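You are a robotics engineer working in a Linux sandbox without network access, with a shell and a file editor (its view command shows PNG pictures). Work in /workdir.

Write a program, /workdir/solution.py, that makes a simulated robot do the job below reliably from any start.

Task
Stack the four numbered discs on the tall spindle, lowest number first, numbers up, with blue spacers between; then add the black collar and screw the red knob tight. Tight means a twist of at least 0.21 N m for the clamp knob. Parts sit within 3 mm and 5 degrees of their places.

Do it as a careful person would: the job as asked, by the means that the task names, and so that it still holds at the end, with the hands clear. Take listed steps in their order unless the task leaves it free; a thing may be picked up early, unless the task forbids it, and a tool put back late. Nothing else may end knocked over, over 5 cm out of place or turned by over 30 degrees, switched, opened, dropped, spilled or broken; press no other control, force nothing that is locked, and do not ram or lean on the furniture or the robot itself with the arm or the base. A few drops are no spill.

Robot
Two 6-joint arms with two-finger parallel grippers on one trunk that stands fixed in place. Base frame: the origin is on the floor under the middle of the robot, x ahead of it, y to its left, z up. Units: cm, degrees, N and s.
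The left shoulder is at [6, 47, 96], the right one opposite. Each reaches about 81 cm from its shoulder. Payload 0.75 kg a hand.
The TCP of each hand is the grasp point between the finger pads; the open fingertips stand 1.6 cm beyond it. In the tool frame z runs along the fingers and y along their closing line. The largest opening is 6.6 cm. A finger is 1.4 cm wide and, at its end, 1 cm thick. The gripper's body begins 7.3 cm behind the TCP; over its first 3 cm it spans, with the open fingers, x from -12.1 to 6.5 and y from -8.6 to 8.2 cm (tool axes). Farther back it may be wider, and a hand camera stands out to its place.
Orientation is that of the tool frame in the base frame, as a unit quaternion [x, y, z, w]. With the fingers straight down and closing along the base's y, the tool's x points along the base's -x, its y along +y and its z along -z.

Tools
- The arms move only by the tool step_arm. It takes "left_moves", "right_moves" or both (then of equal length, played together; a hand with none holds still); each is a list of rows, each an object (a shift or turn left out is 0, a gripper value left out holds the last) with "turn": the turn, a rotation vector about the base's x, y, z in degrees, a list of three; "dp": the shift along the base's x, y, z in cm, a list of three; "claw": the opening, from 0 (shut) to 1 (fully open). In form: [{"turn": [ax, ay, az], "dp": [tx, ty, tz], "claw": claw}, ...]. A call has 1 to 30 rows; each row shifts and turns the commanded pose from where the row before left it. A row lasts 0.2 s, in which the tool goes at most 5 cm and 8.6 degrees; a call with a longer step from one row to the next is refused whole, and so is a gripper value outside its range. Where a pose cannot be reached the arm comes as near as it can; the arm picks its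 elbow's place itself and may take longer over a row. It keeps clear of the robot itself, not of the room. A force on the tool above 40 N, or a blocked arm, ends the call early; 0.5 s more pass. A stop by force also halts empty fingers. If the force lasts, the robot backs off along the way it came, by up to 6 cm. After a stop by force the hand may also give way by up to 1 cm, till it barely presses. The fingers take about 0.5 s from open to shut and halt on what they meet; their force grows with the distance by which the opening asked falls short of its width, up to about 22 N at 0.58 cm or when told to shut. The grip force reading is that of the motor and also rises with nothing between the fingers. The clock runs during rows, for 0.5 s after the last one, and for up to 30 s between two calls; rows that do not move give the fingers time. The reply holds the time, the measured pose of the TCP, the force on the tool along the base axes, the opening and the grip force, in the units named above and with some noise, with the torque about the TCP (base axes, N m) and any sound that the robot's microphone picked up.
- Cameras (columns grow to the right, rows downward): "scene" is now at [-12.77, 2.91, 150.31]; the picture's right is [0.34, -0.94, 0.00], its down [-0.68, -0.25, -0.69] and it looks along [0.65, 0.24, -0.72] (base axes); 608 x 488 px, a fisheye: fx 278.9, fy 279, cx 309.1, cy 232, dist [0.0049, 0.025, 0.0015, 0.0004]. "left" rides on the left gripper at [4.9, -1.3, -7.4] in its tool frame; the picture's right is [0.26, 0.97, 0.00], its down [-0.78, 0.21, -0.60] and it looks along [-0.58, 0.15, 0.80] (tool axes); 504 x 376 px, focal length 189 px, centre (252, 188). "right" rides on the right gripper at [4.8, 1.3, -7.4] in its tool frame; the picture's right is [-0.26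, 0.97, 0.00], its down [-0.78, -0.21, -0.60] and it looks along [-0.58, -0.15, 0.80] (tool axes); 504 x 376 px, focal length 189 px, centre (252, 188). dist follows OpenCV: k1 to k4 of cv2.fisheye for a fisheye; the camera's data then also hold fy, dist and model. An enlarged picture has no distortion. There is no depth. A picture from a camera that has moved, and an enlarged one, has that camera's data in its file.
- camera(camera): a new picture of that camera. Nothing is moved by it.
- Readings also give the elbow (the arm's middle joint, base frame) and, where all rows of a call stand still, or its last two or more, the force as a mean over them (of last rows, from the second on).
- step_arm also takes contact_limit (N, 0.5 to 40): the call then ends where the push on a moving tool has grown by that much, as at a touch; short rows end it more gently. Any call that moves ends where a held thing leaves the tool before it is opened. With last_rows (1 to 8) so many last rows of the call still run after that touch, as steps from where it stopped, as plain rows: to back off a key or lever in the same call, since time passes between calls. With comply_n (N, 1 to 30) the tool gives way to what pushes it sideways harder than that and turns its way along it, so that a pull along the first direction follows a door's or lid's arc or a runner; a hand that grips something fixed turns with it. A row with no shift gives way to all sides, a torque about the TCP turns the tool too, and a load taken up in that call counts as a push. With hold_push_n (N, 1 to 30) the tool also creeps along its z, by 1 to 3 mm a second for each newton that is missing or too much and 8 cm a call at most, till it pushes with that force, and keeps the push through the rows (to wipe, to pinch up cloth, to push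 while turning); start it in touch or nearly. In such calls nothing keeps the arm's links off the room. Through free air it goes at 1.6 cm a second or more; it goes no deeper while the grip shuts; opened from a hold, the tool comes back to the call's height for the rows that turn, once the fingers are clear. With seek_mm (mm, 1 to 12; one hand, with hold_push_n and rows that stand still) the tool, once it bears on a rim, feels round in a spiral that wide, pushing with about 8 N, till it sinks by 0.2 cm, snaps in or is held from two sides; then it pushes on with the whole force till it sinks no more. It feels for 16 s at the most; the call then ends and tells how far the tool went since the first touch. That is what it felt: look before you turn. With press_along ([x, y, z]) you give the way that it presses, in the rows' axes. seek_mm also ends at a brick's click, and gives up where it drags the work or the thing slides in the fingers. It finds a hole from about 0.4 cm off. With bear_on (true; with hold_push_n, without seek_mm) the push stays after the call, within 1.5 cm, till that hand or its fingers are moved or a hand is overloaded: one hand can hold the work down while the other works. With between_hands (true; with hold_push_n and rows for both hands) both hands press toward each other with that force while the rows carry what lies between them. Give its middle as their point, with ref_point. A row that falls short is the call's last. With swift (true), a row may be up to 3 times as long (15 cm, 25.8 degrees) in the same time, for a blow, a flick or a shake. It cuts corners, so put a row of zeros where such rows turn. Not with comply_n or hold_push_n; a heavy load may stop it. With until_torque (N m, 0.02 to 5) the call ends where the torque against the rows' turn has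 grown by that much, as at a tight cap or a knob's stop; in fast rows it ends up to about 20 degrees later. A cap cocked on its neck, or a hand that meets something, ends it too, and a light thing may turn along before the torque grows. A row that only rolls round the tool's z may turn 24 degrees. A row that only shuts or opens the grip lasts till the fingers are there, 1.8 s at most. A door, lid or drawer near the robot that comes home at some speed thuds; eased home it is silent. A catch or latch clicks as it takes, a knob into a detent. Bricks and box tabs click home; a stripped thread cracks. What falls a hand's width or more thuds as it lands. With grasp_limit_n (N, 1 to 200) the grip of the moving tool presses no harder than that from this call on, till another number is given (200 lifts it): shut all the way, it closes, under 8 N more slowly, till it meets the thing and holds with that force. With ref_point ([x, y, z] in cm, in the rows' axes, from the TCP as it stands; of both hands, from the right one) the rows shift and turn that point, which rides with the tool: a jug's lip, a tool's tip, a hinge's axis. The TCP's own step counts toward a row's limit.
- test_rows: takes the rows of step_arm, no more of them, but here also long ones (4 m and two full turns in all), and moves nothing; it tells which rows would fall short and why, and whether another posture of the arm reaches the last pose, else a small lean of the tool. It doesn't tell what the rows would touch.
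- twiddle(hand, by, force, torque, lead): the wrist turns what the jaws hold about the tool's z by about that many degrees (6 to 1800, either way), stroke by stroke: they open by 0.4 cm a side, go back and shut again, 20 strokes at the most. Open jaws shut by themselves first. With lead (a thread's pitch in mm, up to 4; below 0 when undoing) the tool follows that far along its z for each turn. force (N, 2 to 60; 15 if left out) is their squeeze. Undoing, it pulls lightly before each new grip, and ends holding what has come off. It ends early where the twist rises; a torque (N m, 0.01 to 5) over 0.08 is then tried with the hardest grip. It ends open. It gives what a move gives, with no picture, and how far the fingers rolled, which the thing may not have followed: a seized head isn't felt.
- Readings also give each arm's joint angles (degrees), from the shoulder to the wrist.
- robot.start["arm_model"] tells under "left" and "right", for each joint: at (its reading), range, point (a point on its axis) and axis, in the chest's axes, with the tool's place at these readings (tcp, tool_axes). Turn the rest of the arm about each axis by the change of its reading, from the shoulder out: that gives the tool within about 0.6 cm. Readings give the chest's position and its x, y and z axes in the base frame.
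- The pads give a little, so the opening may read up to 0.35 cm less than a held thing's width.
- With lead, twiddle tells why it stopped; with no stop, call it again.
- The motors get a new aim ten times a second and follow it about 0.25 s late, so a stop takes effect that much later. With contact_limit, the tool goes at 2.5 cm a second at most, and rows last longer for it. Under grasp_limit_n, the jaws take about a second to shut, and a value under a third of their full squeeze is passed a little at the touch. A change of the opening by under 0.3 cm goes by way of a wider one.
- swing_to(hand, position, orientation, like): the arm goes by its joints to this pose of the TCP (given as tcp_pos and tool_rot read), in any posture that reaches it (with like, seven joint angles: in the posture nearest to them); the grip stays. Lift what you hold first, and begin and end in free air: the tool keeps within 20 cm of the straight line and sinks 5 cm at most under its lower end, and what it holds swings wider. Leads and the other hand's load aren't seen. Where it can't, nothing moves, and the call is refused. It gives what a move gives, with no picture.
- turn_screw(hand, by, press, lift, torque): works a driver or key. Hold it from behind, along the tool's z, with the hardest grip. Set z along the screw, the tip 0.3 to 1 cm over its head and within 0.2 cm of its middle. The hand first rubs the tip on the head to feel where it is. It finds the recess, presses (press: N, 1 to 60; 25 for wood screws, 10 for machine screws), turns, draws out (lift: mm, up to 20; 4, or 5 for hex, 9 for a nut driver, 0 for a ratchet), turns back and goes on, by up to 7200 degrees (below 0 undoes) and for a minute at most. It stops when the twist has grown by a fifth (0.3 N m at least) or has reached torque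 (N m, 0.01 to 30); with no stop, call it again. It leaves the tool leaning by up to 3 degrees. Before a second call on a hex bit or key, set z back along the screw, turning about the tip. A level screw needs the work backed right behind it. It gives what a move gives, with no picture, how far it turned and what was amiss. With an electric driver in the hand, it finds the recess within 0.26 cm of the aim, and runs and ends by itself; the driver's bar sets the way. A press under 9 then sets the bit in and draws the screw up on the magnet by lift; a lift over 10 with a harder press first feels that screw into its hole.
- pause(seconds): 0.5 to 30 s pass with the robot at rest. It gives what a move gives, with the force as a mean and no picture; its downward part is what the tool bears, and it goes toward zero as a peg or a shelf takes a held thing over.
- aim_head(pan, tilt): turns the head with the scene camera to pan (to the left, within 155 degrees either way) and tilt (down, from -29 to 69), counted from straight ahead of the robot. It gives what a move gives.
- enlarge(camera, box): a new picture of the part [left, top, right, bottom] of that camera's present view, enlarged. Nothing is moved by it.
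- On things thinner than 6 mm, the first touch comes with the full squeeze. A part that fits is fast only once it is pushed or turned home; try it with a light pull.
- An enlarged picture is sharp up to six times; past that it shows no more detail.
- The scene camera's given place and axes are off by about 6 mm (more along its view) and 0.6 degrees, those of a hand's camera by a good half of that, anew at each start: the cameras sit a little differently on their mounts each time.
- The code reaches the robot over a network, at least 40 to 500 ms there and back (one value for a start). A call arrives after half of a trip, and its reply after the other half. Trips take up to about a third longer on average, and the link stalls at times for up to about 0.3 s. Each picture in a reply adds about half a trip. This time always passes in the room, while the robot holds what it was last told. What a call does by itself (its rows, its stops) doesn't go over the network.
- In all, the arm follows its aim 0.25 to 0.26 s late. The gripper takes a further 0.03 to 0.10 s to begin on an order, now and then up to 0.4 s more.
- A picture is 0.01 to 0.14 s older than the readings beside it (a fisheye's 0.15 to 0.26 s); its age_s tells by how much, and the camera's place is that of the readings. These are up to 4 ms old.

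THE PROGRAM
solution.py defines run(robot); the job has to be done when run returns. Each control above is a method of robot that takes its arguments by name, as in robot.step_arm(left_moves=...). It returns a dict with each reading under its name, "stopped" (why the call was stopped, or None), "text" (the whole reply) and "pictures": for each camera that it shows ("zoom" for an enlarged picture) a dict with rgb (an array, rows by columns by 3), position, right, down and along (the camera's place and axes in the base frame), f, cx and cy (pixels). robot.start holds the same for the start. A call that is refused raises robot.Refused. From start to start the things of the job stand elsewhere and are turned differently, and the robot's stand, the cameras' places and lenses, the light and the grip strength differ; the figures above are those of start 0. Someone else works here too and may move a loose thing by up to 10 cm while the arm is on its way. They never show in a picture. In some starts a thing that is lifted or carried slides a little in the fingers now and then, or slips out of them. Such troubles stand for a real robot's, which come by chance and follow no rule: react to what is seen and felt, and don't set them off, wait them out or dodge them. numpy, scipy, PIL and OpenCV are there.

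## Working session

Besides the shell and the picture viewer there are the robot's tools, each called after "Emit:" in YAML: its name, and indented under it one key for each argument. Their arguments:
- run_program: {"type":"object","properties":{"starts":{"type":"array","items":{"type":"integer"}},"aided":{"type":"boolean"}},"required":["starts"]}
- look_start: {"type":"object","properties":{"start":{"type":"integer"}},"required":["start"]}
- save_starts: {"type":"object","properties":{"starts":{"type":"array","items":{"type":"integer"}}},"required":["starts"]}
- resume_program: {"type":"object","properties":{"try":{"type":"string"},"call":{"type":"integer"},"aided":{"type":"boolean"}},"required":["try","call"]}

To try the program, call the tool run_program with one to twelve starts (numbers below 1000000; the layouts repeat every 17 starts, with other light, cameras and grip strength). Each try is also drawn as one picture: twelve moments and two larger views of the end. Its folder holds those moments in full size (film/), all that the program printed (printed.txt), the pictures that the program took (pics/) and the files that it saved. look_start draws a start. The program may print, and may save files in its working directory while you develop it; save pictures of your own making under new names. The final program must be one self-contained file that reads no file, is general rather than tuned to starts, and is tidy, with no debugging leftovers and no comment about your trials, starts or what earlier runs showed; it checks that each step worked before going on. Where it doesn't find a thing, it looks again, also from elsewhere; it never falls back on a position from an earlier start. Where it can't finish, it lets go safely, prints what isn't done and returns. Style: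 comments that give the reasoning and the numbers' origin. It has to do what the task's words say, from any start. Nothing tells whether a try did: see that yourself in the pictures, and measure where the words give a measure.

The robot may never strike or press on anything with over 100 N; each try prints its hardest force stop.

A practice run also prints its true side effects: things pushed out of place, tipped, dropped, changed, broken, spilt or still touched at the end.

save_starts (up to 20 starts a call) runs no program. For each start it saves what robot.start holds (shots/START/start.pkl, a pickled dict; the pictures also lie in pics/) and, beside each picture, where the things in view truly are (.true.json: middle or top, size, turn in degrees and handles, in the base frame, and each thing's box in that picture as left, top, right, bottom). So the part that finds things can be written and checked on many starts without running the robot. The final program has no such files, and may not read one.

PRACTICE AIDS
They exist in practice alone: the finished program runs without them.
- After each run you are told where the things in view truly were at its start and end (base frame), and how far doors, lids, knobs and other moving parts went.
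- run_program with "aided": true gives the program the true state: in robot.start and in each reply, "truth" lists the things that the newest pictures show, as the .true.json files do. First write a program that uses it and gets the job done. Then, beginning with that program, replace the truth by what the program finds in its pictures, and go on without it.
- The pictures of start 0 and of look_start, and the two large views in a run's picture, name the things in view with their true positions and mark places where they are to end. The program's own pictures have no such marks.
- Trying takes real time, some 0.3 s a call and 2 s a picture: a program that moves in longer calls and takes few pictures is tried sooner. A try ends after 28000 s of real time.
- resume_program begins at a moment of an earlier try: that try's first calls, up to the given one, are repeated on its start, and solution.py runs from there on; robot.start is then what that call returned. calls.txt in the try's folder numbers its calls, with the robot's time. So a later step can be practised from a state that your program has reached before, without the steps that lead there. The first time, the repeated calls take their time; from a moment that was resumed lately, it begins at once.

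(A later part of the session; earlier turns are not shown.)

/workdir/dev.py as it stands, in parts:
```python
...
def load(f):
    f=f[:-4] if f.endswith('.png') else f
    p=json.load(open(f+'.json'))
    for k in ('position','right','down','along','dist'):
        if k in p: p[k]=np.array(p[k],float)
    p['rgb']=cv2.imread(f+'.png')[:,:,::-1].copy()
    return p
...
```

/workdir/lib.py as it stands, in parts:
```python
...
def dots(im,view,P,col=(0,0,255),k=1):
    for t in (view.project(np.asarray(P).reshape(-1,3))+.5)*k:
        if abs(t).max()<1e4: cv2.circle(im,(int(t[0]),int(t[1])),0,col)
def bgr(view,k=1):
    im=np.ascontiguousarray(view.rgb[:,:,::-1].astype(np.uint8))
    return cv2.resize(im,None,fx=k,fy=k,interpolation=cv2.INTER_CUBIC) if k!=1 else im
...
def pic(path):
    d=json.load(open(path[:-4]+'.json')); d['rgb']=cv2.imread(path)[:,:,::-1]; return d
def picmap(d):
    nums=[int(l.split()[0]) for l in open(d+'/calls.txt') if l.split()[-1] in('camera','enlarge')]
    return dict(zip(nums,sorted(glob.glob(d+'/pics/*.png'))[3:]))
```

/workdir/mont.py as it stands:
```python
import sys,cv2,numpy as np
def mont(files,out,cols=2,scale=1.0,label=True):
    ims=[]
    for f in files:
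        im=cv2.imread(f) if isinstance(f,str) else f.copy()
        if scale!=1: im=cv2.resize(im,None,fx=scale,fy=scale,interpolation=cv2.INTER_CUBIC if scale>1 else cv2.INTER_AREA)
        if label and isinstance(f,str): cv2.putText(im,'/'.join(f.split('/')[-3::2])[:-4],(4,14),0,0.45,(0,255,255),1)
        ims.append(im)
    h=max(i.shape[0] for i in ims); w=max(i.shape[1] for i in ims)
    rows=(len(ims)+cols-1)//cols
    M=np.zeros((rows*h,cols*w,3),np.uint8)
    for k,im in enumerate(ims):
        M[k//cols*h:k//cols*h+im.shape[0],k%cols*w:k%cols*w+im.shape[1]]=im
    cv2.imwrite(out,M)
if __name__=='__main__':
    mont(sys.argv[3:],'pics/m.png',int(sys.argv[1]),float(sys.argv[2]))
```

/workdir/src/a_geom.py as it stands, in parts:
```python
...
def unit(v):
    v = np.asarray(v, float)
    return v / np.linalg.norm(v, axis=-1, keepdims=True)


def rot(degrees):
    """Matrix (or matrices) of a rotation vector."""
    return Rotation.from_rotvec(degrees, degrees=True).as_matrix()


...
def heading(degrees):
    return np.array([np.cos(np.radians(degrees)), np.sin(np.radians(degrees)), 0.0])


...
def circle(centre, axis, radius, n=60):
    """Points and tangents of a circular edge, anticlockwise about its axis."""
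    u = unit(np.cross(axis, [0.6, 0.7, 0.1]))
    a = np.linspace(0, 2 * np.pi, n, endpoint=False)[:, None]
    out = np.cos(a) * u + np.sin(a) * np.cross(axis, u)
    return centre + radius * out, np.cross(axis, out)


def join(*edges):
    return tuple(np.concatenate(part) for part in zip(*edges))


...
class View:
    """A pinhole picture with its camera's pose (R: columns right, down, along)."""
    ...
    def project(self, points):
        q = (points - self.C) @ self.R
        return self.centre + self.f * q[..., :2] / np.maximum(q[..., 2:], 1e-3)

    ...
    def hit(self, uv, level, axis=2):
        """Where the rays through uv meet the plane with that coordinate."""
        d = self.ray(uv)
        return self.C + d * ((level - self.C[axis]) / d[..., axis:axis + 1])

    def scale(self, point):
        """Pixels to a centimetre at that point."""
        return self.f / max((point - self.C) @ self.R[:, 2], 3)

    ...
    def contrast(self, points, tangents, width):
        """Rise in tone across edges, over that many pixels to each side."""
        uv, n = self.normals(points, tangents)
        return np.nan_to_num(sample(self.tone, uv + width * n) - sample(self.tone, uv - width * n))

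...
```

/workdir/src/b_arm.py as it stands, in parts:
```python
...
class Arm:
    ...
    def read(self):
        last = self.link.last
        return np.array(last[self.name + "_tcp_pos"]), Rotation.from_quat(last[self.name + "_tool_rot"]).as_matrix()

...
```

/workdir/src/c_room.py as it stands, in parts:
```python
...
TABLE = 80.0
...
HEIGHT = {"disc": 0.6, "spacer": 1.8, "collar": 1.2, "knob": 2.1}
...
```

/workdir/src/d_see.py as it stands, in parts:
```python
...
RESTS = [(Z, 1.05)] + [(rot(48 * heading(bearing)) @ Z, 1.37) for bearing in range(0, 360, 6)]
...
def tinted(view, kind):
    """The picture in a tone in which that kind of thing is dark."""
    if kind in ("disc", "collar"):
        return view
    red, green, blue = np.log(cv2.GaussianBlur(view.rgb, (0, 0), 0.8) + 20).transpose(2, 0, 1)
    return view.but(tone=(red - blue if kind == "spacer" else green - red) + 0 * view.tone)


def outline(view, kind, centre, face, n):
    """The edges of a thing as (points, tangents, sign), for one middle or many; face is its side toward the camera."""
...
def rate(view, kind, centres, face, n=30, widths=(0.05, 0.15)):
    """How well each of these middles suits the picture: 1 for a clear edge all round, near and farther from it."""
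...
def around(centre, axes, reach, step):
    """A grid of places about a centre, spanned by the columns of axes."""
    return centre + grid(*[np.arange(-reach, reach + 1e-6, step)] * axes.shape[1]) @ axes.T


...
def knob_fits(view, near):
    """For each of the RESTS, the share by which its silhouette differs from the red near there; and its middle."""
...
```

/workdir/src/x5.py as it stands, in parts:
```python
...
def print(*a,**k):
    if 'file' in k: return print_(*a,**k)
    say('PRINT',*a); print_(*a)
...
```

```bash
cd /workdir && for s in 142 143 145 148 149 150 151 153; do echo "== $s"; cat runs/035_start$s/printed.txt | head -20; ls runs/035_start$s | tr '\n' ' '; ls runs/035_start$s/pics | wc -l; done; cat lib.py | head -80; cat v5.py; cat p12.py
```

```text
== 142
the knob is no longer where it was seen; trying again
the knob had been tipped over; trying again
the knob had been tipped over; trying again
The discs are stacked and the knob is tight.
calls.txt film film.png pics printed.txt solution.py 276
== 143
the disc 24 has slid nearly out of the fingers; trying again
the disc 24 is neither in its rack nor on the spindle; trying again
the disc 24 is neither in its rack nor on the spindle; trying again
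the disc 24 is neither in its rack nor on the spindle; trying again
the disc 24 is neither in its rack nor on the spindle; trying again
Stopping, as the disc 24 is neither in its rack nor on the spindle. Not done: put a disc on, put a collar on, put a knob on, screw the knob tight.
calls.txt film film.png pics printed.txt solution.py 226
== 145
the knob had been tipped over; trying again
The discs are stacked and the knob is tight.
calls.txt film film.png pics printed.txt solution.py 242
== 148
the collar is no longer where it was seen; trying again
the knob is no longer where it was seen; trying again
the knob is no longer where it was seen; trying again
the knob had been tipped over; trying again
the knob had been tipped over; trying again
The discs are stacked and the knob is tight.
calls.txt film film.png pics printed.txt solution.py 290
== 149
something holds the right hand back; trying again
The discs are stacked and the knob is tight.
calls.txt film film.png pics printed.txt solution.py 216
== 150
the knob is no longer where it was seen; trying again
the knob is no longer where it was seen; trying again
the knob is no longer where it was seen; trying again
the knob is no longer where it was seen; trying again
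the knob is no longer where it was seen; trying again
the knob had been tipped over; trying again
The discs are stacked and the knob is tight.
calls.txt film film.png pics printed.txt solution.py 328
== 151
the left arm stopped in row 3 (left hand): the force on the tool passed its limit at 54 N (the readings are from after the stop); the commanded pose is now the measured one; trying again
the knob had been tipped over; trying again
the knob had been tipped over; trying again
The discs are stacked and the knob is tight.
calls.txt film film.png pics printed.txt solution.py 268
== 153
the knob had been tipped over; trying again
the knob had been tipped over; trying again
The discs are stacked and the knob is tight.
calls.txt film film.png pics printed.txt solution.py 266
import glob,pickle,json,sys,time
for f in sorted(glob.glob('/workdir/src/[a-h]_*.py')): exec(compile(open(f).read(),f,'exec'))
from mont import mont
np.set_printoptions(precision=2,suppress=True,linewidth=190)
class Fake:
    class Refused(Exception): pass
    def __init__(s,start): s.start=start
def fake(n): return Link(Fake(pickle.load(open(f'/workdir/shots/{n%17}/start.pkl','rb'))))
def truth(n):
    th={}
    for c in ['scene','left','right']:
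        for t in json.load(open(f'/workdir/shots/{n%17}/pics/000_{c}.true.json'))['things']: th[(t['name'].split()[-1],tuple(t['centre']))]=1
    if n%17==0: th[('collar',(58.5,14.5,80.6))]=1
    D=np.array([c for k,c in th if k=='disc'])
    return np.array([D[:,0].min()+3.0,D[:,1].min()-13.87,80]),[(k,np.array(c)) for k,c in th]
def setq(arm,q):
    p,R,_=arm.forward(q); L=arm.link.last
    L[arm.name+'_tcp_pos']=p; L[arm.name+'_tool_rot']=Rotation.from_matrix(R).as_quat(); L[arm.name+'_joint angles']=np.insert(q,2,0)
def dots(im,view,P,col=(0,0,255),k=1):
    for t in (view.project(np.asarray(P).reshape(-1,3))+.5)*k:
        if abs(t).max()<1e4: cv2.circle(im,(int(t[0]),int(t[1])),0,col)
def bgr(view,k=1):
    im=np.ascontiguousarray(view.rgb[:,:,::-1].astype(np.uint8))
    return cv2.resize(im,None,fx=k,fy=k,interpolation=cv2.INTER_CUBIC) if k!=1 else im
def q_from_picture(a,pic,near):
    st=a.link.robot.start; first=View(st['pictures'][a.name]); p0,R0=a.read(st); v=View(pic)
    R=v.R@first.R.T@R0; p=v.C-R@R0.T@(first.C-p0)
    return min(a.inverse(p,R),key=lambda q:np.abs(q-near).sum())
def survey_data(n):
    import re
    S,L=pickle.load(open(f'/workdir/runs/008_start{n}/log.pkl','rb'))
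    Q=[np.array(re.search(r'\[(.*?)\]',l).group(1).split(),float) for l in open(f'/workdir/runs/008_start{n}/log.txt') if '[' in l]
    return S+[-.2,-.02,0],L,Q
def unslim(d):
    if d is None: return None
    v=View(dict(rgb=d['rgb'],position=d['C'],right=d['R'][:,0],down=d['R'][:,1],along=d['R'][:,2],f=d['f'],cx=d['centre'][0]+.5,cy=d['centre'][1]+.5))
    if 'given' in d: v.given=d['given']
    return v
def meas(d):
    out=[]
    for call,jpg,v,kind,centres,face,shift,turn,r,t in pickle.load(open(d+'/meas.pkl','rb')):
        view=unslim(dict(v,rgb=cv2.imdecode(jpg,1))); out.append(dict(call=call,view=view,kind=kind,centres=centres.astype(float),face=face,shift=shift,turn=turn,r=r,t=t,run=d))
    return out
def crop(m,r=None,size=240,half=4):
    v=m['view']; c=m['centres'].mean(0); im=bgr(v)
    if r: 
        for P,_,_ in outline(v,m['kind'],r[0],r[1],90): dots(im,v,P,(0,255,0))
    h=int(v.scale(c)*half); im=cv2.resize(cv2.getRectSubPix(im,(2*h,2*h),tuple(v.project(c))),(size,size),interpolation=cv2.INTER_AREA)
    return cv2.putText(im,f"{m['run'].split('start')[1]}/{m['call']} {'ok' if r else 'NO'}",(3,12),0,.45,(0,255,255))
def pic(path):
    d=json.load(open(path[:-4]+'.json')); d['rgb']=cv2.imread(path)[:,:,::-1]; return d
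def picmap(d):
    nums=[int(l.split()[0]) for l in open(d+'/calls.txt') if l.split()[-1] in('camera','enlarge')]
    return dict(zip(nums,sorted(glob.glob(d+'/pics/*.png'))[3:]))
# v5.py RUNDIR call... : montage of the program's pictures
exec(open('lib.py').read())
pm=picmap(sys.argv[1]); ims=[]
for c in sys.argv[2:]:
    im=cv2.imread(pm[int(c)]); im=cv2.resize(im,(400,400*im.shape[0]//im.shape[1]),interpolation=cv2.INTER_AREA); ims.append(cv2.putText(im,c,(4,16),0,.6,(0,255,255),2))
mont(ims,'pics/m.png',3)
exec(open('lib.py').read())
def show(tag,v,z=81.2):
    t0=time.time(); m,c=knob_fits(v,v.hit(middle_of(tinted(v,'knob').tone<-.45),z),RESTS); k=m.argmin(); f=RESTS[k][0]
    print(tag,'up %.3f'%m[0],'best %.3f'%m[k],'tilt %.0f az %.0f'%(np.degrees(np.arccos(f[2])),np.degrees(np.arctan2(f[1],f[0]))),'best48 %.3f best90 %.3f'%(m[1:61].min(),m[61:].min()),c[k],'%.1fs'%(time.time()-t0)); return m
pm=picmap('runs/032_start132')
def zoom(v,c,half=4):
    uv=v.project(c); h=int(v.scale(c)*half); k=448/(2*h)
    return View(dict(rgb=cv2.resize(cv2.getRectSubPix(v.rgb,(2*h,2*h),tuple(uv)),(448,448),interpolation=cv2.INTER_CUBIC),position=v.C,right=v.R[:,0],down=v.R[:,1],along=v.R[:,2],f=v.f*k,cx=(v.centre[0]-uv[0])*k+224,cy=(v.centre[1]-uv[1])*k+224))
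show(377,zoom(View(pic(pm[377])),np.array([52.6,-35.6,81]))); show(388,zoom(View(pic(pm[388])),np.array([46.6,-35.6,81])))
for c in(382,393,395,397): show(c,View(pic(pm[c])))
for d in sorted(glob.glob('runs/031_*')+glob.glob('runs/029_*')):
    M=[m for m in meas(d) if m['kind']=='knob' and m['r']]
    T=[m for m in M if m['r'][0][2]<82]; S=[m for m in M if m['r'][0][2]>95 and m['view'].C[2]>130]
    out=[knob_fits(m['view'],m['r'][0],RESTS[:1])[0][0] for m in T[:1]]
    for m in S[:1]:
        dz=m['r'][0][2]-81.05; v=m['view']; v=v.but(C=v.C-dz*Z); f=knob_fits(v,m['r'][0]-dz*Z,RESTS[:61])[0]; out+=[f[0],f[1:].min()]
    print(d[5:],np.round(out,3).tolist(),end='; ')
```

```bash
cd /workdir && cat > ca.py <<'E'
import sys
L=open(sys.argv[1]+'/calls.txt').read().splitlines()
a,b=int(sys.argv[2]),int(sys.argv[3])
print(' | '.join(' '.join(l.split()) for l in L if l.split()[0].isdigit() and a<=int(l.split()[0])<=b))
E
head -5 runs/035_start145/calls.txt; tail -1 runs/035_start145/calls.txt; python3 ca.py runs/035_start145 360 440; cat src/x5.py src/x0.py; cat build.sh final.sh
```

```text
1 2.0 s swing_to
2 4.3 s swing_to
3 5.9 s aim_head
4 6.1 s camera
5 6.5 s enlarge
519 903.2 s enlarge
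360 536.6 s step_arm | 361 537.5 s step_arm | 362 538.5 s step_arm | 363 539.4 s step_arm | 364 540.4 s step_arm | 365 541.4 s step_arm | 366 542.4 s step_arm | 367 543.5 s step_arm | 368 545.3 s step_arm | 369 547.2 s step_arm | 370 549.5 s swing_to | 371 549.8 s enlarge | 372 550.3 s enlarge | 373 550.7 s enlarge | 374 552.2 s enlarge | 375 553.6 s enlarge | 376 555.0 s enlarge | 377 557.3 s swing_to | 378 557.5 s enlarge | 379 559.6 s swing_to | 380 561.6 s step_arm | 381 564.7 s swing_to | 382 564.9 s enlarge | 383 566.9 s step_arm | 384 567.1 s enlarge | 385 569.1 s step_arm | 386 569.3 s enlarge | 387 570.9 s step_arm | 388 573.3 s step_arm | 389 576.7 s swing_to | 390 576.9 s enlarge | 391 579.3 s step_arm | 392 580.2 s step_arm | 393 581.6 s step_arm | 394 583.7 s step_arm | 395 586.2 s swing_to | 396 586.5 s enlarge | 397 586.8 s enlarge | 398 588.2 s enlarge | 399 589.6 s enlarge | 400 590.9 s enlarge | 401 592.7 s step_arm | 402 594.7 s swing_to | 403 594.9 s enlarge | 404 596.8 s step_arm | 405 597.1 s enlarge | 406 598.6 s step_arm | 407 599.6 s step_arm | 408 599.8 s enlarge | 409 601.4 s step_arm | 410 603.8 s step_arm | 411 605.4 s swing_to | 412 606.8 s swing_to | 413 608.2 s step_arm | 414 608.4 s enlarge | 415 609.8 s step_arm | 416 610.8 s step_arm | 417 611.7 s step_arm | 418 612.6 s step_arm | 419 613.6 s step_arm | 420 614.6 s step_arm | 421 615.5 s step_arm | 422 616.5 s step_arm | 423 617.4 s step_arm | 424 618.5 s step_arm | 425 619.5 s step_arm | 426 620.9 s step_arm | 427 622.2 s step_arm | 428 623.1 s step_arm | 429 625.1 s step_arm | 430 626.8 s step_arm | 431 629.1 s swing_to | 432 629.4 s enlarge | 433 631.3 s step_arm | 434 633.7 s swing_to | 435 635.5 s step_arm | 436 639.5 s step_arm | 437 640.8 s step_arm | 438 649.6 s step_arm | 439 651.4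 s step_arm | 440 658.1 s step_arm
def tru(job,thing,c=None):
    t=near(job.link,thing.kind,thing.centre if c is None else c)
    return None if t is None else np.array(t['centre'])
def NOTE(tag,job,arm,thing,*v):
    say(tag,arm and arm.name,thing,*[round(float(x),3) if isinstance(x,(float,np.floating)) else x for x in v])
    if tag in('plan','stroke'): pass
print_=print
def print(*a,**k):
    if 'file' in k: return print_(*a,**k)
    say('PRINT',*a); print_(*a)
_m=measure; MEAS=[]; QUIET=[0]
def measure(view,kind,centres,face,shift,turn=np.eye(3)/100,**k):
    r=_m(view,kind,centres,face,shift,turn,**k)
    if not QUIET[0]:
        t=near(NOW[0],kind,centres.mean(0)); e=t and r and r[0]-t['centre']
        say('  measure',kind,np.array(LAST),r and r[0],'vs guess',r and r[0]-centres.mean(0),'err',e)
        MEAS.append((CALLS[0],cv2.imencode('.jpg',view.rgb.astype(np.uint8),[1,97])[1],{k:x for k,x in view.__dict__.items() if k not in('tone','whole','rgb')},kind,centres.astype(np.float32),face,shift,turn,r,t))
    return r
_st=standing
def standing(view,kind,places):
    QUIET[0]=1; r=_st(view,kind,places); QUIET[0]=0
    return r
def wrap(cls,name,after=None,before=None):
    f=getattr(cls,name)
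    def g(self,*a,**k):
        if before: before(self,*a)
        r=f(self,*a,**k)
        if after: after(self,r,*a)
        return r
    setattr(cls,name,g)
JOB=[None]
wrap(Finder,'fixture',lambda s,r:say('foot',s.room.foot,s.eyes.correction))
wrap(Finder,'survey',lambda s,r:say('survey',*[f'{t}{t.centre[:2]}' for t in s.room.loose if t.kind!='disc']))
wrap(Finder,'calibrate',lambda s,r,arm,t:say('calib',arm.name,len(arm.sightings),arm.errors,*[f'{t}{t.centre[:2]}' for t in s.room.loose if t.kind!='disc']))
wrap(Finder,'in_hand',lambda s,r,arm:say('in_hand',r,arm.held.place,arm.held.up,arm.width()))
wrap(Job,'close_on',lambda s,r,arm,t,*a:say('closed',arm.name,t,arm.width(),t.place))
wrap(Finder,'in_rack',lambda s,r,d:say('in_rack',d,r,d.centre-d.home))
_settle=Arm.settle
def settle(s,p,R,*a,**k):
    c=CALLS[0]
    try: _settle(s,p,R,*a,**k)
    finally:
        m=s.pose()[0]-p
        if np.linalg.norm(m)>.15: say('settle',s.name,CALLS[0]-c,m,'q',s.joints(),'dq',min([q-s.joints() for q in s.postures(p,R,9)] or [9],key=lambda d:np.abs(d).sum()),s.way,s.learnt.ravel())
Arm.settle=settle
def _ck(job,step,*a):
    if not step.__name__.startswith(('add','tigh')): return
    E=job.finder.eyes; keep=E.lenses; E.lenses={k:dict(v,rgb=np.zeros_like(v['rgb'])) for k,v in keep.items()}
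    ck(job,step.__name__+''.join(str(x).replace(' ','') for x in a)); E.lenses=keep
wrap(Job,'retry',None,_ck)
_run=run
def run(robot):
    import time; t0=time.process_time()
    try: _run(robot)
    except Exception: say(traceback.format_exc()); print_(traceback.format_exc()[-700:])
    say('cpu',time.process_time()-t0); pickle.dump(MEAS,open('meas.pkl','wb'))
import pickle,traceback,io,base64,zlib
np.set_printoptions(precision=2,suppress=True,linewidth=190)
OUT=open('log.txt','w'); LOG=[]; CALLS=[0]; NOW=[None]; STATE=None
_call=Link.call
def _counted(self,name,**k):
    CALLS[0]+=1; NOW[0]=self
    try: r=_call(self,name,**k)
    except self.robot.Refused as e:
        say('REFUSED',name,str(e)[:200]); raise
    if r.get('stopped'): say('STOPPED',name,r['stopped'][:90],*[(r[a+'_moment'],r[a+'_contact_force']) for a in('left','right') if a+'_moves' in k])
    return r
Link.call=_counted
def say(*a): print('%.0f/%d'%(NOW[0].last['time_s'] if NOW[0] else 0,CALLS[0]),*a,file=OUT,flush=True)
def dumps(x,robot):
    class P(pickle.Pickler):
        def persistent_id(s,o):
            if o is robot: return 'robot'
            if isinstance(o,type) and globals().get(o.__name__) is o and o.__module__==__name__: return o.__name__
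    f=io.BytesIO(); P(f,3).dump(x); return f.getvalue()
def ck(job,name,*more):
    L=job.link; keep=L.last; L.last={k:v for k,v in keep.items() if k not in('pictures','truth')}
    open(f'ck_{CALLS[0]}_{name}.pkl','wb').write(zlib.compress(dumps((job,more),L.robot))); L.last=keep
def restore(robot):
    class U(pickle.Unpickler):
        def persistent_load(s,i): return robot if i=='robot' else globals()[i]
    job,more=U(io.BytesIO(zlib.decompress(base64.b64decode(STATE)))).load(); NOW[0]=job.link; job.link.last.update(robot.start)
    return (job,*more)
def near(link,kind,c):
    T=[t for t in link.last.get('truth',[]) if kind in t['name']]
    return min(T,key=lambda t:np.linalg.norm(np.array(t['centre'])-c)) if T else None
def slim(x): return x and {k:(y.astype(np.uint8) if k=='rgb' else y) for k,y in x.__dict__.items() if k not in('tone','whole')}
#!/bin/bash
# build.sh [extra dev files]: solution.py = src/[a-h]_*.py + extras
cd /workdir; cat src/[a-h]_*.py "$@" > solution.py; python3 -m py_compile solution.py && wc -l solution.py
#!/bin/bash
# final.sh: solution.py = src/[a-h]_*.py without the dev lines
cd /workdir; cat src/[a-h]_*.py | grep -vE '^\s*(NOTE\(|LAST|DBG)' > solution.py; python3 -m py_compile solution.py && wc -l solution.py; grep -nE 'NOTE|LAST|DBG|truth' solution.py; awk 'length>120{print FILENAME": "FNR": "length}' solution.py
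```

View /workdir/runs/035_start145/film.png

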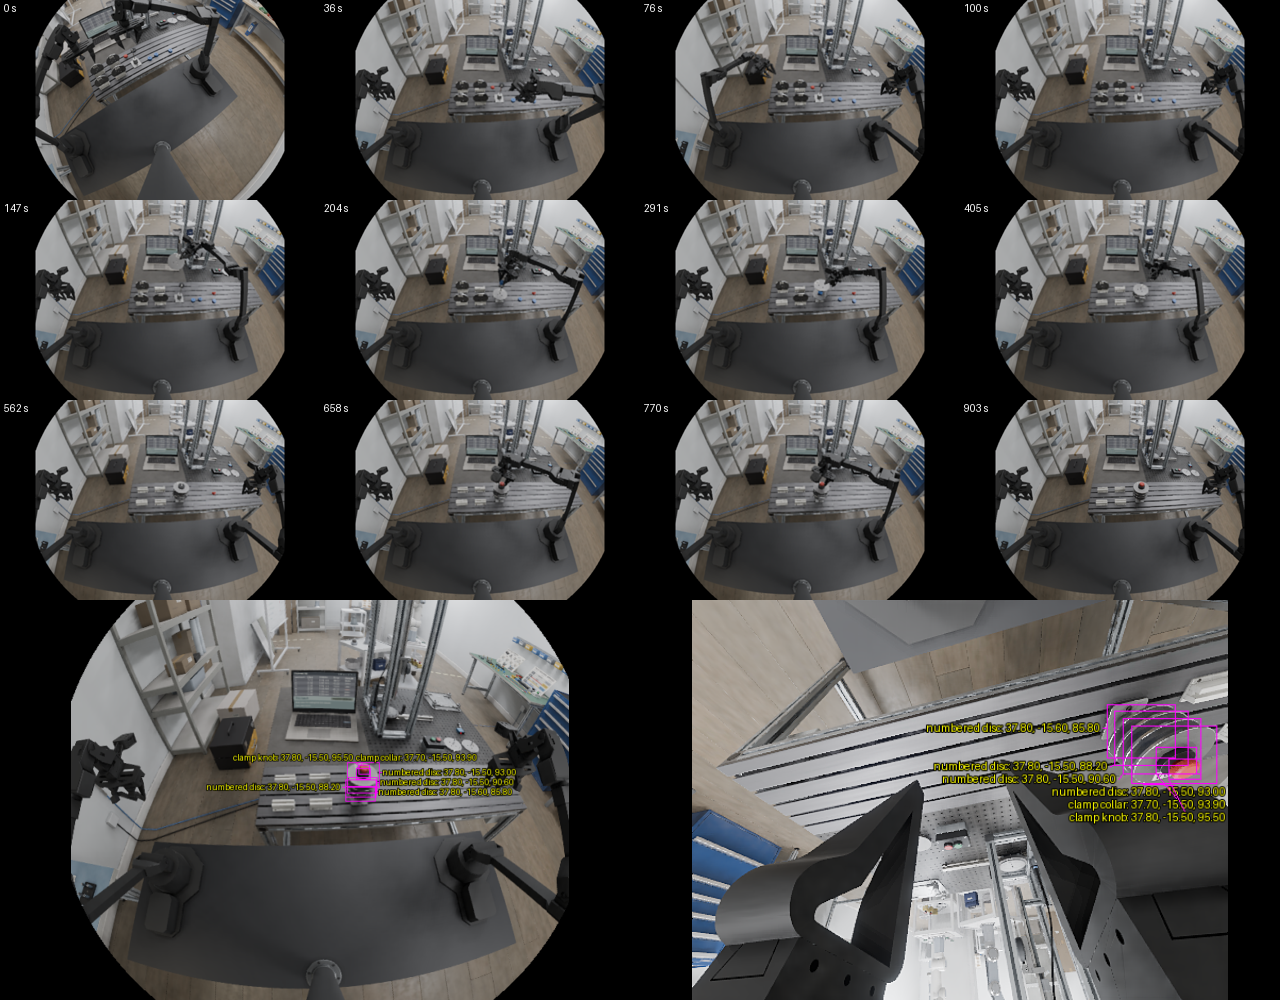

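```bash
cd /workdir && python3 v5.py runs/035_start145 376 378 382 386 390 400
```

```text
(no output)
```

View /workdir/pics/m.png

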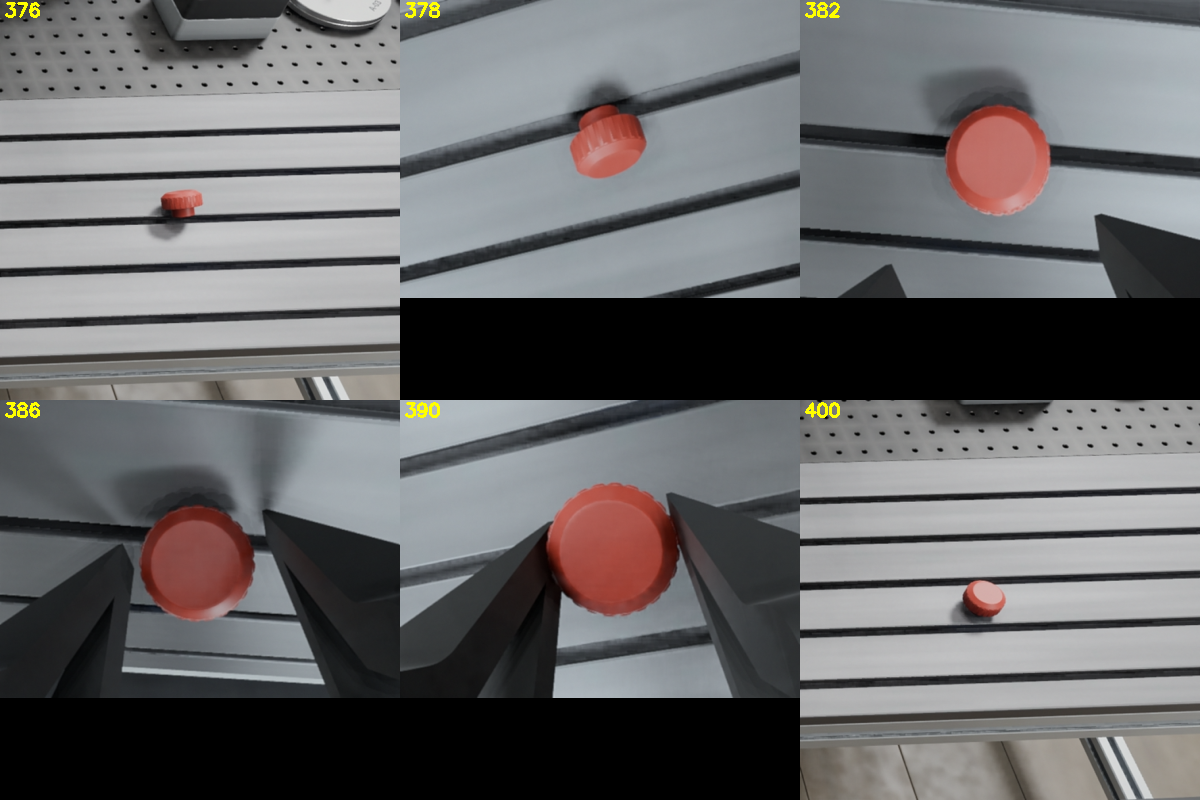

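```bash
cd /workdir && python3 ca.py runs/035_start145 40 110
```

```text
40 69.1 s swing_to | 41 71.0 s swing_to | 42 71.2 s camera | 43 76.2 s swing_to | 44 76.5 s camera | 45 80.3 s swing_to | 46 80.6 s enlarge | 47 81.0 s enlarge | 48 81.4 s enlarge | 49 81.8 s enlarge | 50 82.2 s enlarge | 51 84.8 s enlarge | 52 86.9 s enlarge | 53 88.7 s enlarge | 54 93.3 s enlarge | 55 96.4 s swing_to | 56 96.6 s enlarge | 57 99.5 s swing_to | 58 104.0 s step_arm | 59 106.6 s swing_to | 60 106.8 s enlarge | 61 109.5 s step_arm | 62 109.7 s enlarge | 63 111.8 s step_arm | 64 112.0 s enlarge | 65 114.2 s step_arm | 66 116.5 s step_arm | 67 118.8 s swing_to | 68 119.2 s enlarge | 69 122.0 s step_arm | 70 123.8 s step_arm | 71 125.9 s step_arm | 72 128.5 s swing_to | 73 130.4 s step_arm | 74 133.1 s swing_to | 75 135.3 s step_arm | 76 136.2 s step_arm | 77 137.1 s step_arm | 78 138.5 s step_arm | 79 140.8 s step_arm | 80 141.1 s enlarge | 81 146.8 s swing_to | 82 148.3 s swing_to | 83 149.7 s step_arm | 84 149.9 s enlarge | 85 151.7 s step_arm | 86 152.6 s step_arm | 87 153.8 s step_arm | 88 154.7 s step_arm | 89 155.6 s step_arm | 90 156.6 s step_arm | 91 157.5 s step_arm | 92 158.4 s step_arm | 93 159.4 s step_arm | 94 160.4 s step_arm | 95 161.3 s step_arm | 96 162.3 s step_arm | 97 163.3 s step_arm | 98 164.3 s step_arm | 99 165.2 s step_arm | 100 168.0 s step_arm | 101 171.7 s step_arm | 102 173.5 s step_arm | 103 175.6 s step_arm | 104 178.5 s swing_to | 105 178.7 s enlarge | 106 179.3 s enlarge | 107 179.7 s enlarge | 108 181.6 s enlarge | 109 183.1 s enlarge | 110 187.3 s step_arm
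```

```bash
cd /workdir && python3 v5.py runs/035_start145 54 56 60 62 64 68
```

```text
(no output)
```

View /workdir/pics/m.png

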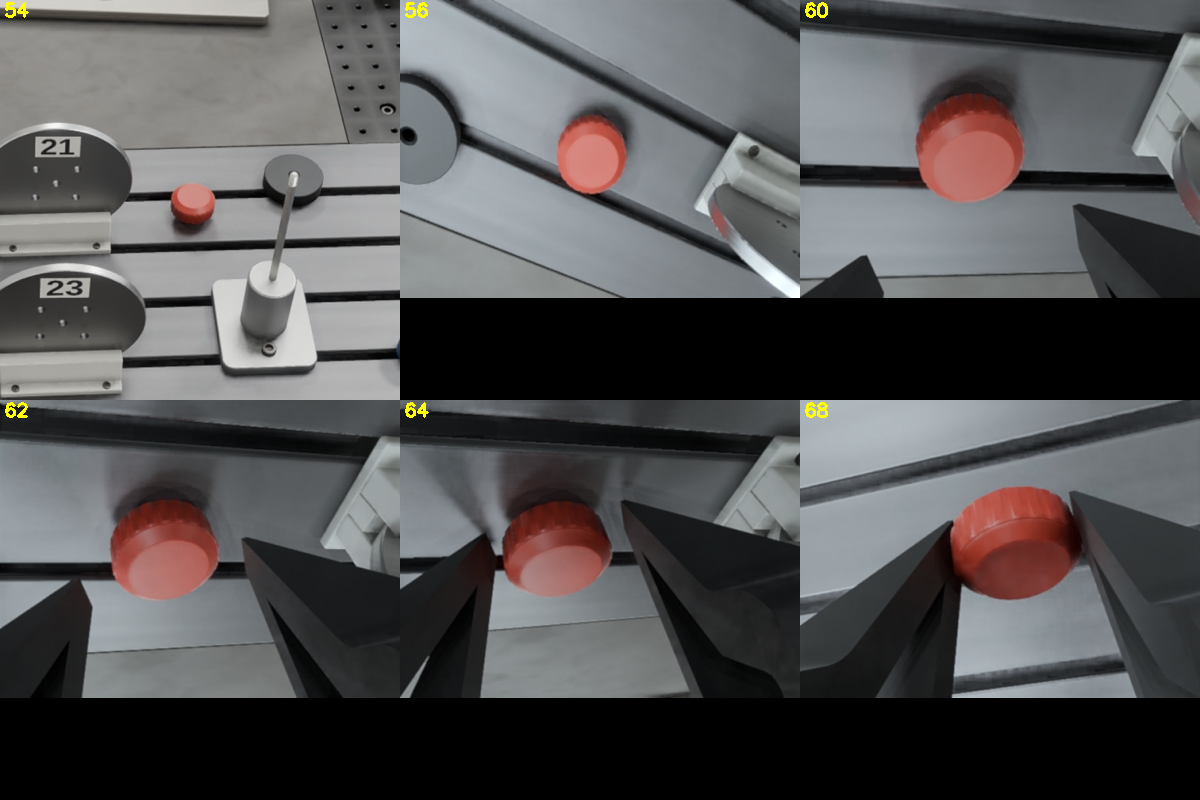

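```bash
cd /workdir && cat > p14.py <<'E'
# collect pictures with the knob on the table near their centre
exec(open('lib.py').read())
out=[]
for d in sorted(glob.glob('runs/03[2-5]_*')):
    if not glob.glob(d+'/pics/*.png'): continue
    pm=picmap(d); calls={int(l.split()[0]):l.split()[-1] for l in open(d+'/calls.txt')}
    for c,f in pm.items():
        if 'zoom' not in f: continue
        p=pic(f); v=View(p); t=tinted(v,'knob').tone; red=(t<np.median(t)-.45).astype(np.uint8)
        n,lab,st,cen=cv2.connectedComponentsWithStats(red)
        if n<2: continue
        k=1+st[1:,4].argmax(); 
        if st[k,4]<300: continue
        C=v.hit(cen[k],81.2); wid=np.sqrt(st[k,4]*4/np.pi)/v.scale(C)
        scene=v.C[2]>140
        if not 2.4<wid<3.55: continue
        if scene and v.f<1000: continue
        if not scene and v.C[2]<102: continue
        out.append(dict(run=d,call=c,file=f,scene=scene,C=C,wid=wid,f=v.f,h=v.C[2]))
pickle.dump(out,open('knobpics.pkl','wb'))
import itertools
for d,g in itertools.groupby(out,key=lambda o:o['run']): print(d[5:],*[f"{o['call']}{'s' if o['scene'] else 'h'}" for o in g])
E
time python3 p14.py
```

```text
032_start130 414s 504s
032_start131 390s 485s
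032_start132 426s 427s 429s 449s 451s 471s 473s
032_start134 421s 512s
032_start135 432s 525s
032_start136 450s 566s
032_start137 371s 457s
032_start139 431s 518s
032_start140 403s 497s
032_start141 426s 517s
033_start132 444s 579s
034_start127 69s 72s 74h 123h 170h 275s 277s 279h
034_start131 71s 72s 74s 76h 126h 173s 176s 178h 231s 234s 236h 286s 287s 289s 291h 343s 345h
034_start132 70s 71s 73s 75h 122h 167s 170s 172h 222s 223s 225s 227h 283h 326s 327s 329s 331h
035_start142 433h 498s 586s
035_start144 420s 506s
035_start145 56h 376s 378h 432s 519s
035_start146 121h 244s 263s 264s 267s 275s 278s 291h 313s 316s 338s 359s 360s 363s 376h 394s 395s 398s 399s 454s 552s
035_start147 428s 525s
035_start148 411s 414s 416h 473s 557s
035_start149 426s 594s
035_start151 46s 48s 53s 345h 409s 410s 411s 413h 474s 571s
035_start152 430s 530s
035_start153 434h
real	2m0.167s
user	1m47.754s
sys	0m13.496s
```

```bash
cd /workdir && cat > p14.py <<'E'
# collect pictures with the knob on the table near their centre
exec(open('lib.py').read())
from multiprocessing import Pool
def one(d):
    out=[]
    if not glob.glob(d+'/pics/*.png'): return out
    pm=picmap(d)
    for c,f in pm.items():
        if 'zoom' not in f: continue
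        j=json.load(open(f[:-4]+'.json')); scene=j['position'][2]>140
        if scene and j['f']<1200: continue
        if not scene and j['position'][2]<102: continue
        p=pic(f); v=View(p); t=tinted(v,'knob').tone; red=(t<np.median(t)-.25).astype(np.uint8)
        n,lab,st,cen=cv2.connectedComponentsWithStats(red)
        mid=np.array(t.shape[::-1])/2
        ks=[k for k in range(1,n) if st[k,4]>200 and np.linalg.norm(cen[k]-mid)<(40 if scene else 120)]
        if not ks: continue
        k=max(ks,key=lambda k:st[k,4])
        C=v.hit(cen[k],81.2); wid=np.sqrt(st[k,4]*4/np.pi)/v.scale(C)
        out.append(dict(run=d,call=c,file=f,scene=scene,C=C,wid=wid,f=v.f,h=v.C[2]))
    return out
out=sum(Pool(6).map(one,sorted(glob.glob('runs/03[45]_*'))),[])
pickle.dump(out,open('knobpics.pkl','wb'))
for d,g in itertools.groupby(out,key=lambda o:o['run']): print(d[5:],*[f"{o['call']}{'s' if o['scene'] else 'h'}{o['wid']:.1f}" for o in g])
E
nproc; time python3 p14.py
```

```text
2
034_start127 49s2.9 72s3.3 74h3.3 98s2.5 100h2.5 121s2.8 123h3.2 144s2.5 146h2.5 168s2.5 170h3.2 193s2.5 195h2.5 200s2.5 202h2.5 224s2.7 226h3.2 250s2.4 252h2.5 277s3.1 279h3.3 304s2.5 306h2.5 330s2.8 332h3.1
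034_start131 50s2.6 74s2.9 76h3.3 102s2.7 124s2.7 126h3.2 152s2.7 176s2.9 178h3.2 202s2.7 206s2.7 208h2.5 234s2.9 236h3.2 264s2.7 289s3.1 291h3.4 316s2.7 343s2.8 345h3.1
034_start132 51s3.2 73s3.2 75h3.3 99s3.2 120s2.7 122h3.1 146s3.2 170s3.3 172h3.3 198s3.2 202s3.2 225s3.0 227h3.3 256s3.2 281s2.9 283h3.2 307s3.2 329s3.1 331h3.3
035_start142 388s2.5 390h2.6 403s2.6 405h2.6 431s2.8 433h3.2 459s2.5 475h9.7 498s3.0 586s3.0
035_start144 363s3.0 385h3.6 402h10.0 420s3.1 506s3.1
035_start145 54s3.2 56h3.5 376s2.9 378h3.2 400s2.6 414h9.9 432s4.1 519s4.0
035_start146 399s3.2 433h10.1 454s4.0 552s4.0
035_start147 53s2.6 55h3.6 391s2.6 393h2.5 409h11.1 428s3.2 525s3.2
035_start148 353s2.6 355h3.6 366s2.6 368h3.6 387s2.6 389h3.6 414s3.1 416h3.3 439s2.6 453h10.6 473s4.0 557s4.0
035_start149 385s2.6 387h2.5 405h10.1 426s3.0 594s3.0
035_start150 54s2.1 56h3.5 69s2.0 71h3.5 82s2.1 84h3.5 100s2.2 102h3.5 115s2.1 117h3.5 132s2.1 134h3.5 471s2.7 473h3.2 498s2.5 500h2.4 514h10.5 534s3.0 630s3.0
035_start151 368s3.6 370h3.3 385s3.6 387h3.3 411s3.2 413h3.4 439s3.3 453h10.0 474s3.2 571s3.2
035_start152 397s2.7 410h10.6 430s4.0 530s4.0
035_start153 406s2.6 408h3.1 432s2.8 434h3.3 458s2.4 460h2.5 477h10.5 501s2.7 626s2.8
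real	0m25.910s
user	0m44.272s
sys	0m4.385s
```

```bash
cd /workdir && cat > p15.py <<'E'
exec(open('lib.py').read())
K=pickle.load(open('knobpics.pkl','rb'))
want={'035_start142':[388,390,403,405],'035_start145':[54,56],'035_start147':[53,55,391,393],'035_start148':[353,355,387,389],'035_start150':[54,56,132,134],'035_start151':[368,370,385,387],'035_start153':[406,408,458,460],'035_start149':[385,387]}
ims=[]
for o in K:
    if o['call'] in want.get(o['run'][5:],[]):
        v=View(pic(o['file'])); C=o['C']
        m,c=knob_fits(v,C); k=m.argmin(); f=RESTS[k][0]
        im=bgr(v); tone=tinted(v,'knob').tone; red=(tone<np.nanmedian(tone)-.16).astype(np.uint8)
        cv2.drawContours(im,cv2.findContours(red,cv2.RETR_LIST,cv2.CHAIN_APPROX_NONE)[0],-1,(0,255,0),1)
        h=int(v.scale(C)*3.2); im=cv2.resize(cv2.getRectSubPix(im,(2*h,2*h),tuple(v.project(C))),(200,200),interpolation=cv2.INTER_CUBIC)
        cv2.putText(im,f"{o['run'][-3:]}/{o['call']}",(3,12),0,.45,(0,255,255)); cv2.putText(im,f"up{m[0]:.2f} b{m[k]:.2f} k{k}",(3,195),0,.45,(0,255,255)); ims.append(im)
mont(ims,'pics/m.png',6)
E
python3 p15.py
```

```text
(no output)
```

View /workdir/pics/m.png

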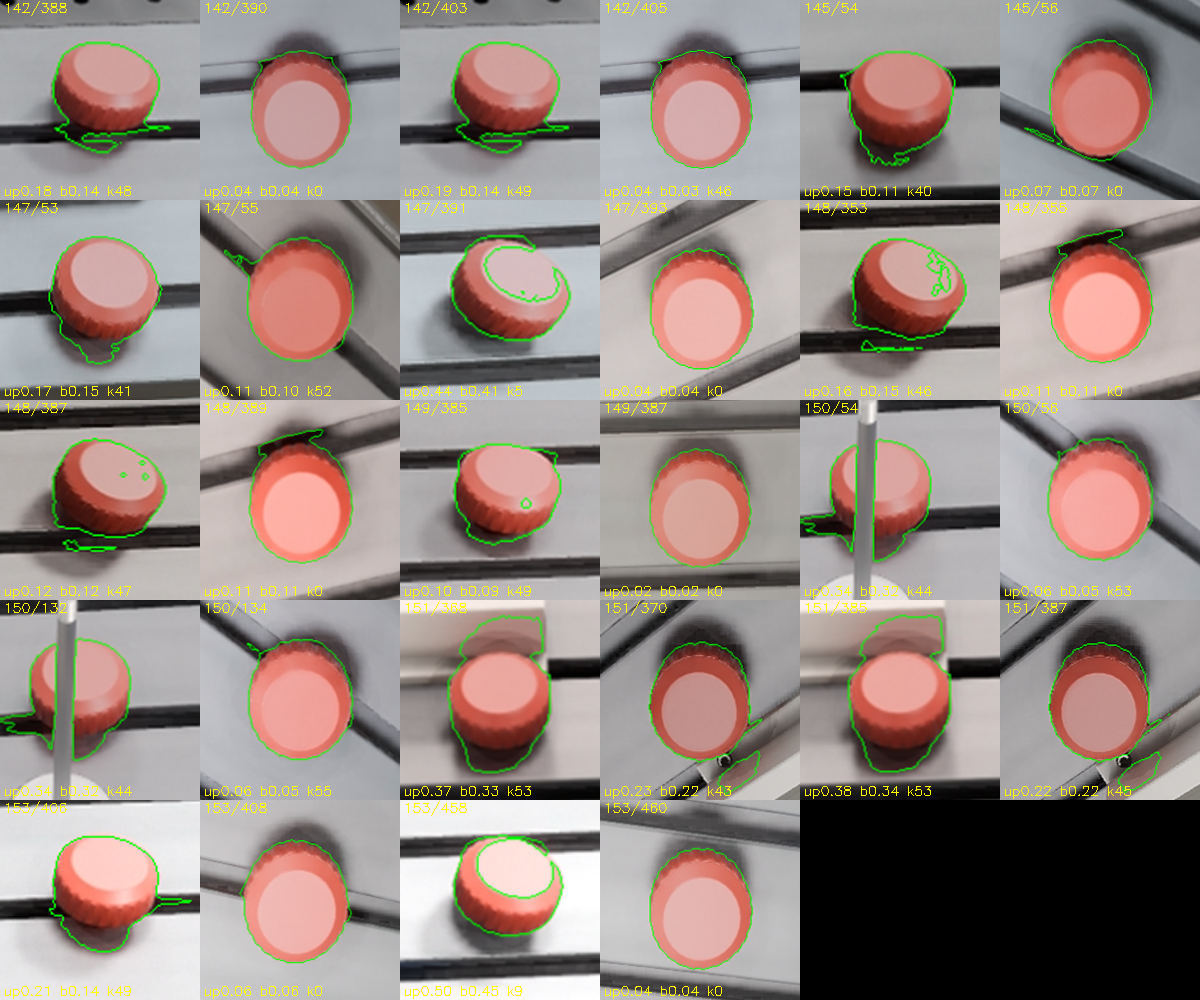

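```bash
cd /workdir && cat > p16.py <<'E'
exec(open('lib.py').read())
K=pickle.load(open('knobpics.pkl','rb'))
RESTS = [(Z, 1.05)] + [(rot(48 * heading(bearing)) @ Z, 1.37) for bearing in range(0, 360, 8)]
def knob_rests(view, near, r=1.18):
    view, scores, middles = tinted(view, "knob"), [], []
    for face, height in RESTS:
        centres = around(view.hit(view.project(near), TABLE + height), np.eye(3, 2), 1, 0.06)
        score = rate(view, "knob", centres, face)
        keep = score.argsort()[-60:]; centres, score = centres[keep], score[keep]
        points, tangents = circle(HEIGHT["knob"] / 2 * face, face, r, 30)
        rise = view.contrast(centres[:, None] + points, tangents, max(0.07 * view.scale(near), 1.5))
        top = np.clip(-rise / 0.06, -1, 1).mean(1) * (face @ unit(view.C - near) > 0.2)
        k=(score+top).argmax()
        scores.append((score[k],top[k])); middles.append(centres[k])
    return np.array(scores), middles
ims=[];R=[]
for o in K:
    if o['wid']>3.8 or (o['run'][-3:]=='150' and 60<o['call']<130): continue
    v=View(pic(o['file'])); C=o['C']; t0=time.time()
    s,c=knob_rests(v,C); t=s.sum(1); k=1+t[1:].argmax(); b=t.argmax()
    im=bgr(v)
    for P,_,_ in outline(v,'knob',c[b],RESTS[b][0],40): dots(im,v,P,(0,255,0))
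    dots(im,v,circle(c[b]+1.05*RESTS[b][0],RESTS[b][0],1.18,40)[0],(255,0,0))
    h=int(v.scale(C)*2.6); im=cv2.resize(cv2.getRectSubPix(im,(2*h,2*h),tuple(v.project(C))),(130,130),interpolation=cv2.INTER_AREA)
    cv2.putText(im,f"{o['run'][-3:]}/{o['call']}{'s' if o['scene'] else 'h'}",(2,10),0,.4,(0,255,255)); cv2.putText(im,f"u{t[0]:.2f} t{t[k]:.2f}",(2,126),0,.45,(0,255,0) if b==0 else (255,0,255)); 
    ims.append(im); R.append((o,s,c))
print(time.time()-t0,len(ims))
pickle.dump(R,open('p16.pkl','wb'))
mont(ims[:70],'pics/m.png',10); mont(ims[70:],'pics/m2.png',10)
E
python3 p16.py
```

```text
1.0805833339691162 130
```

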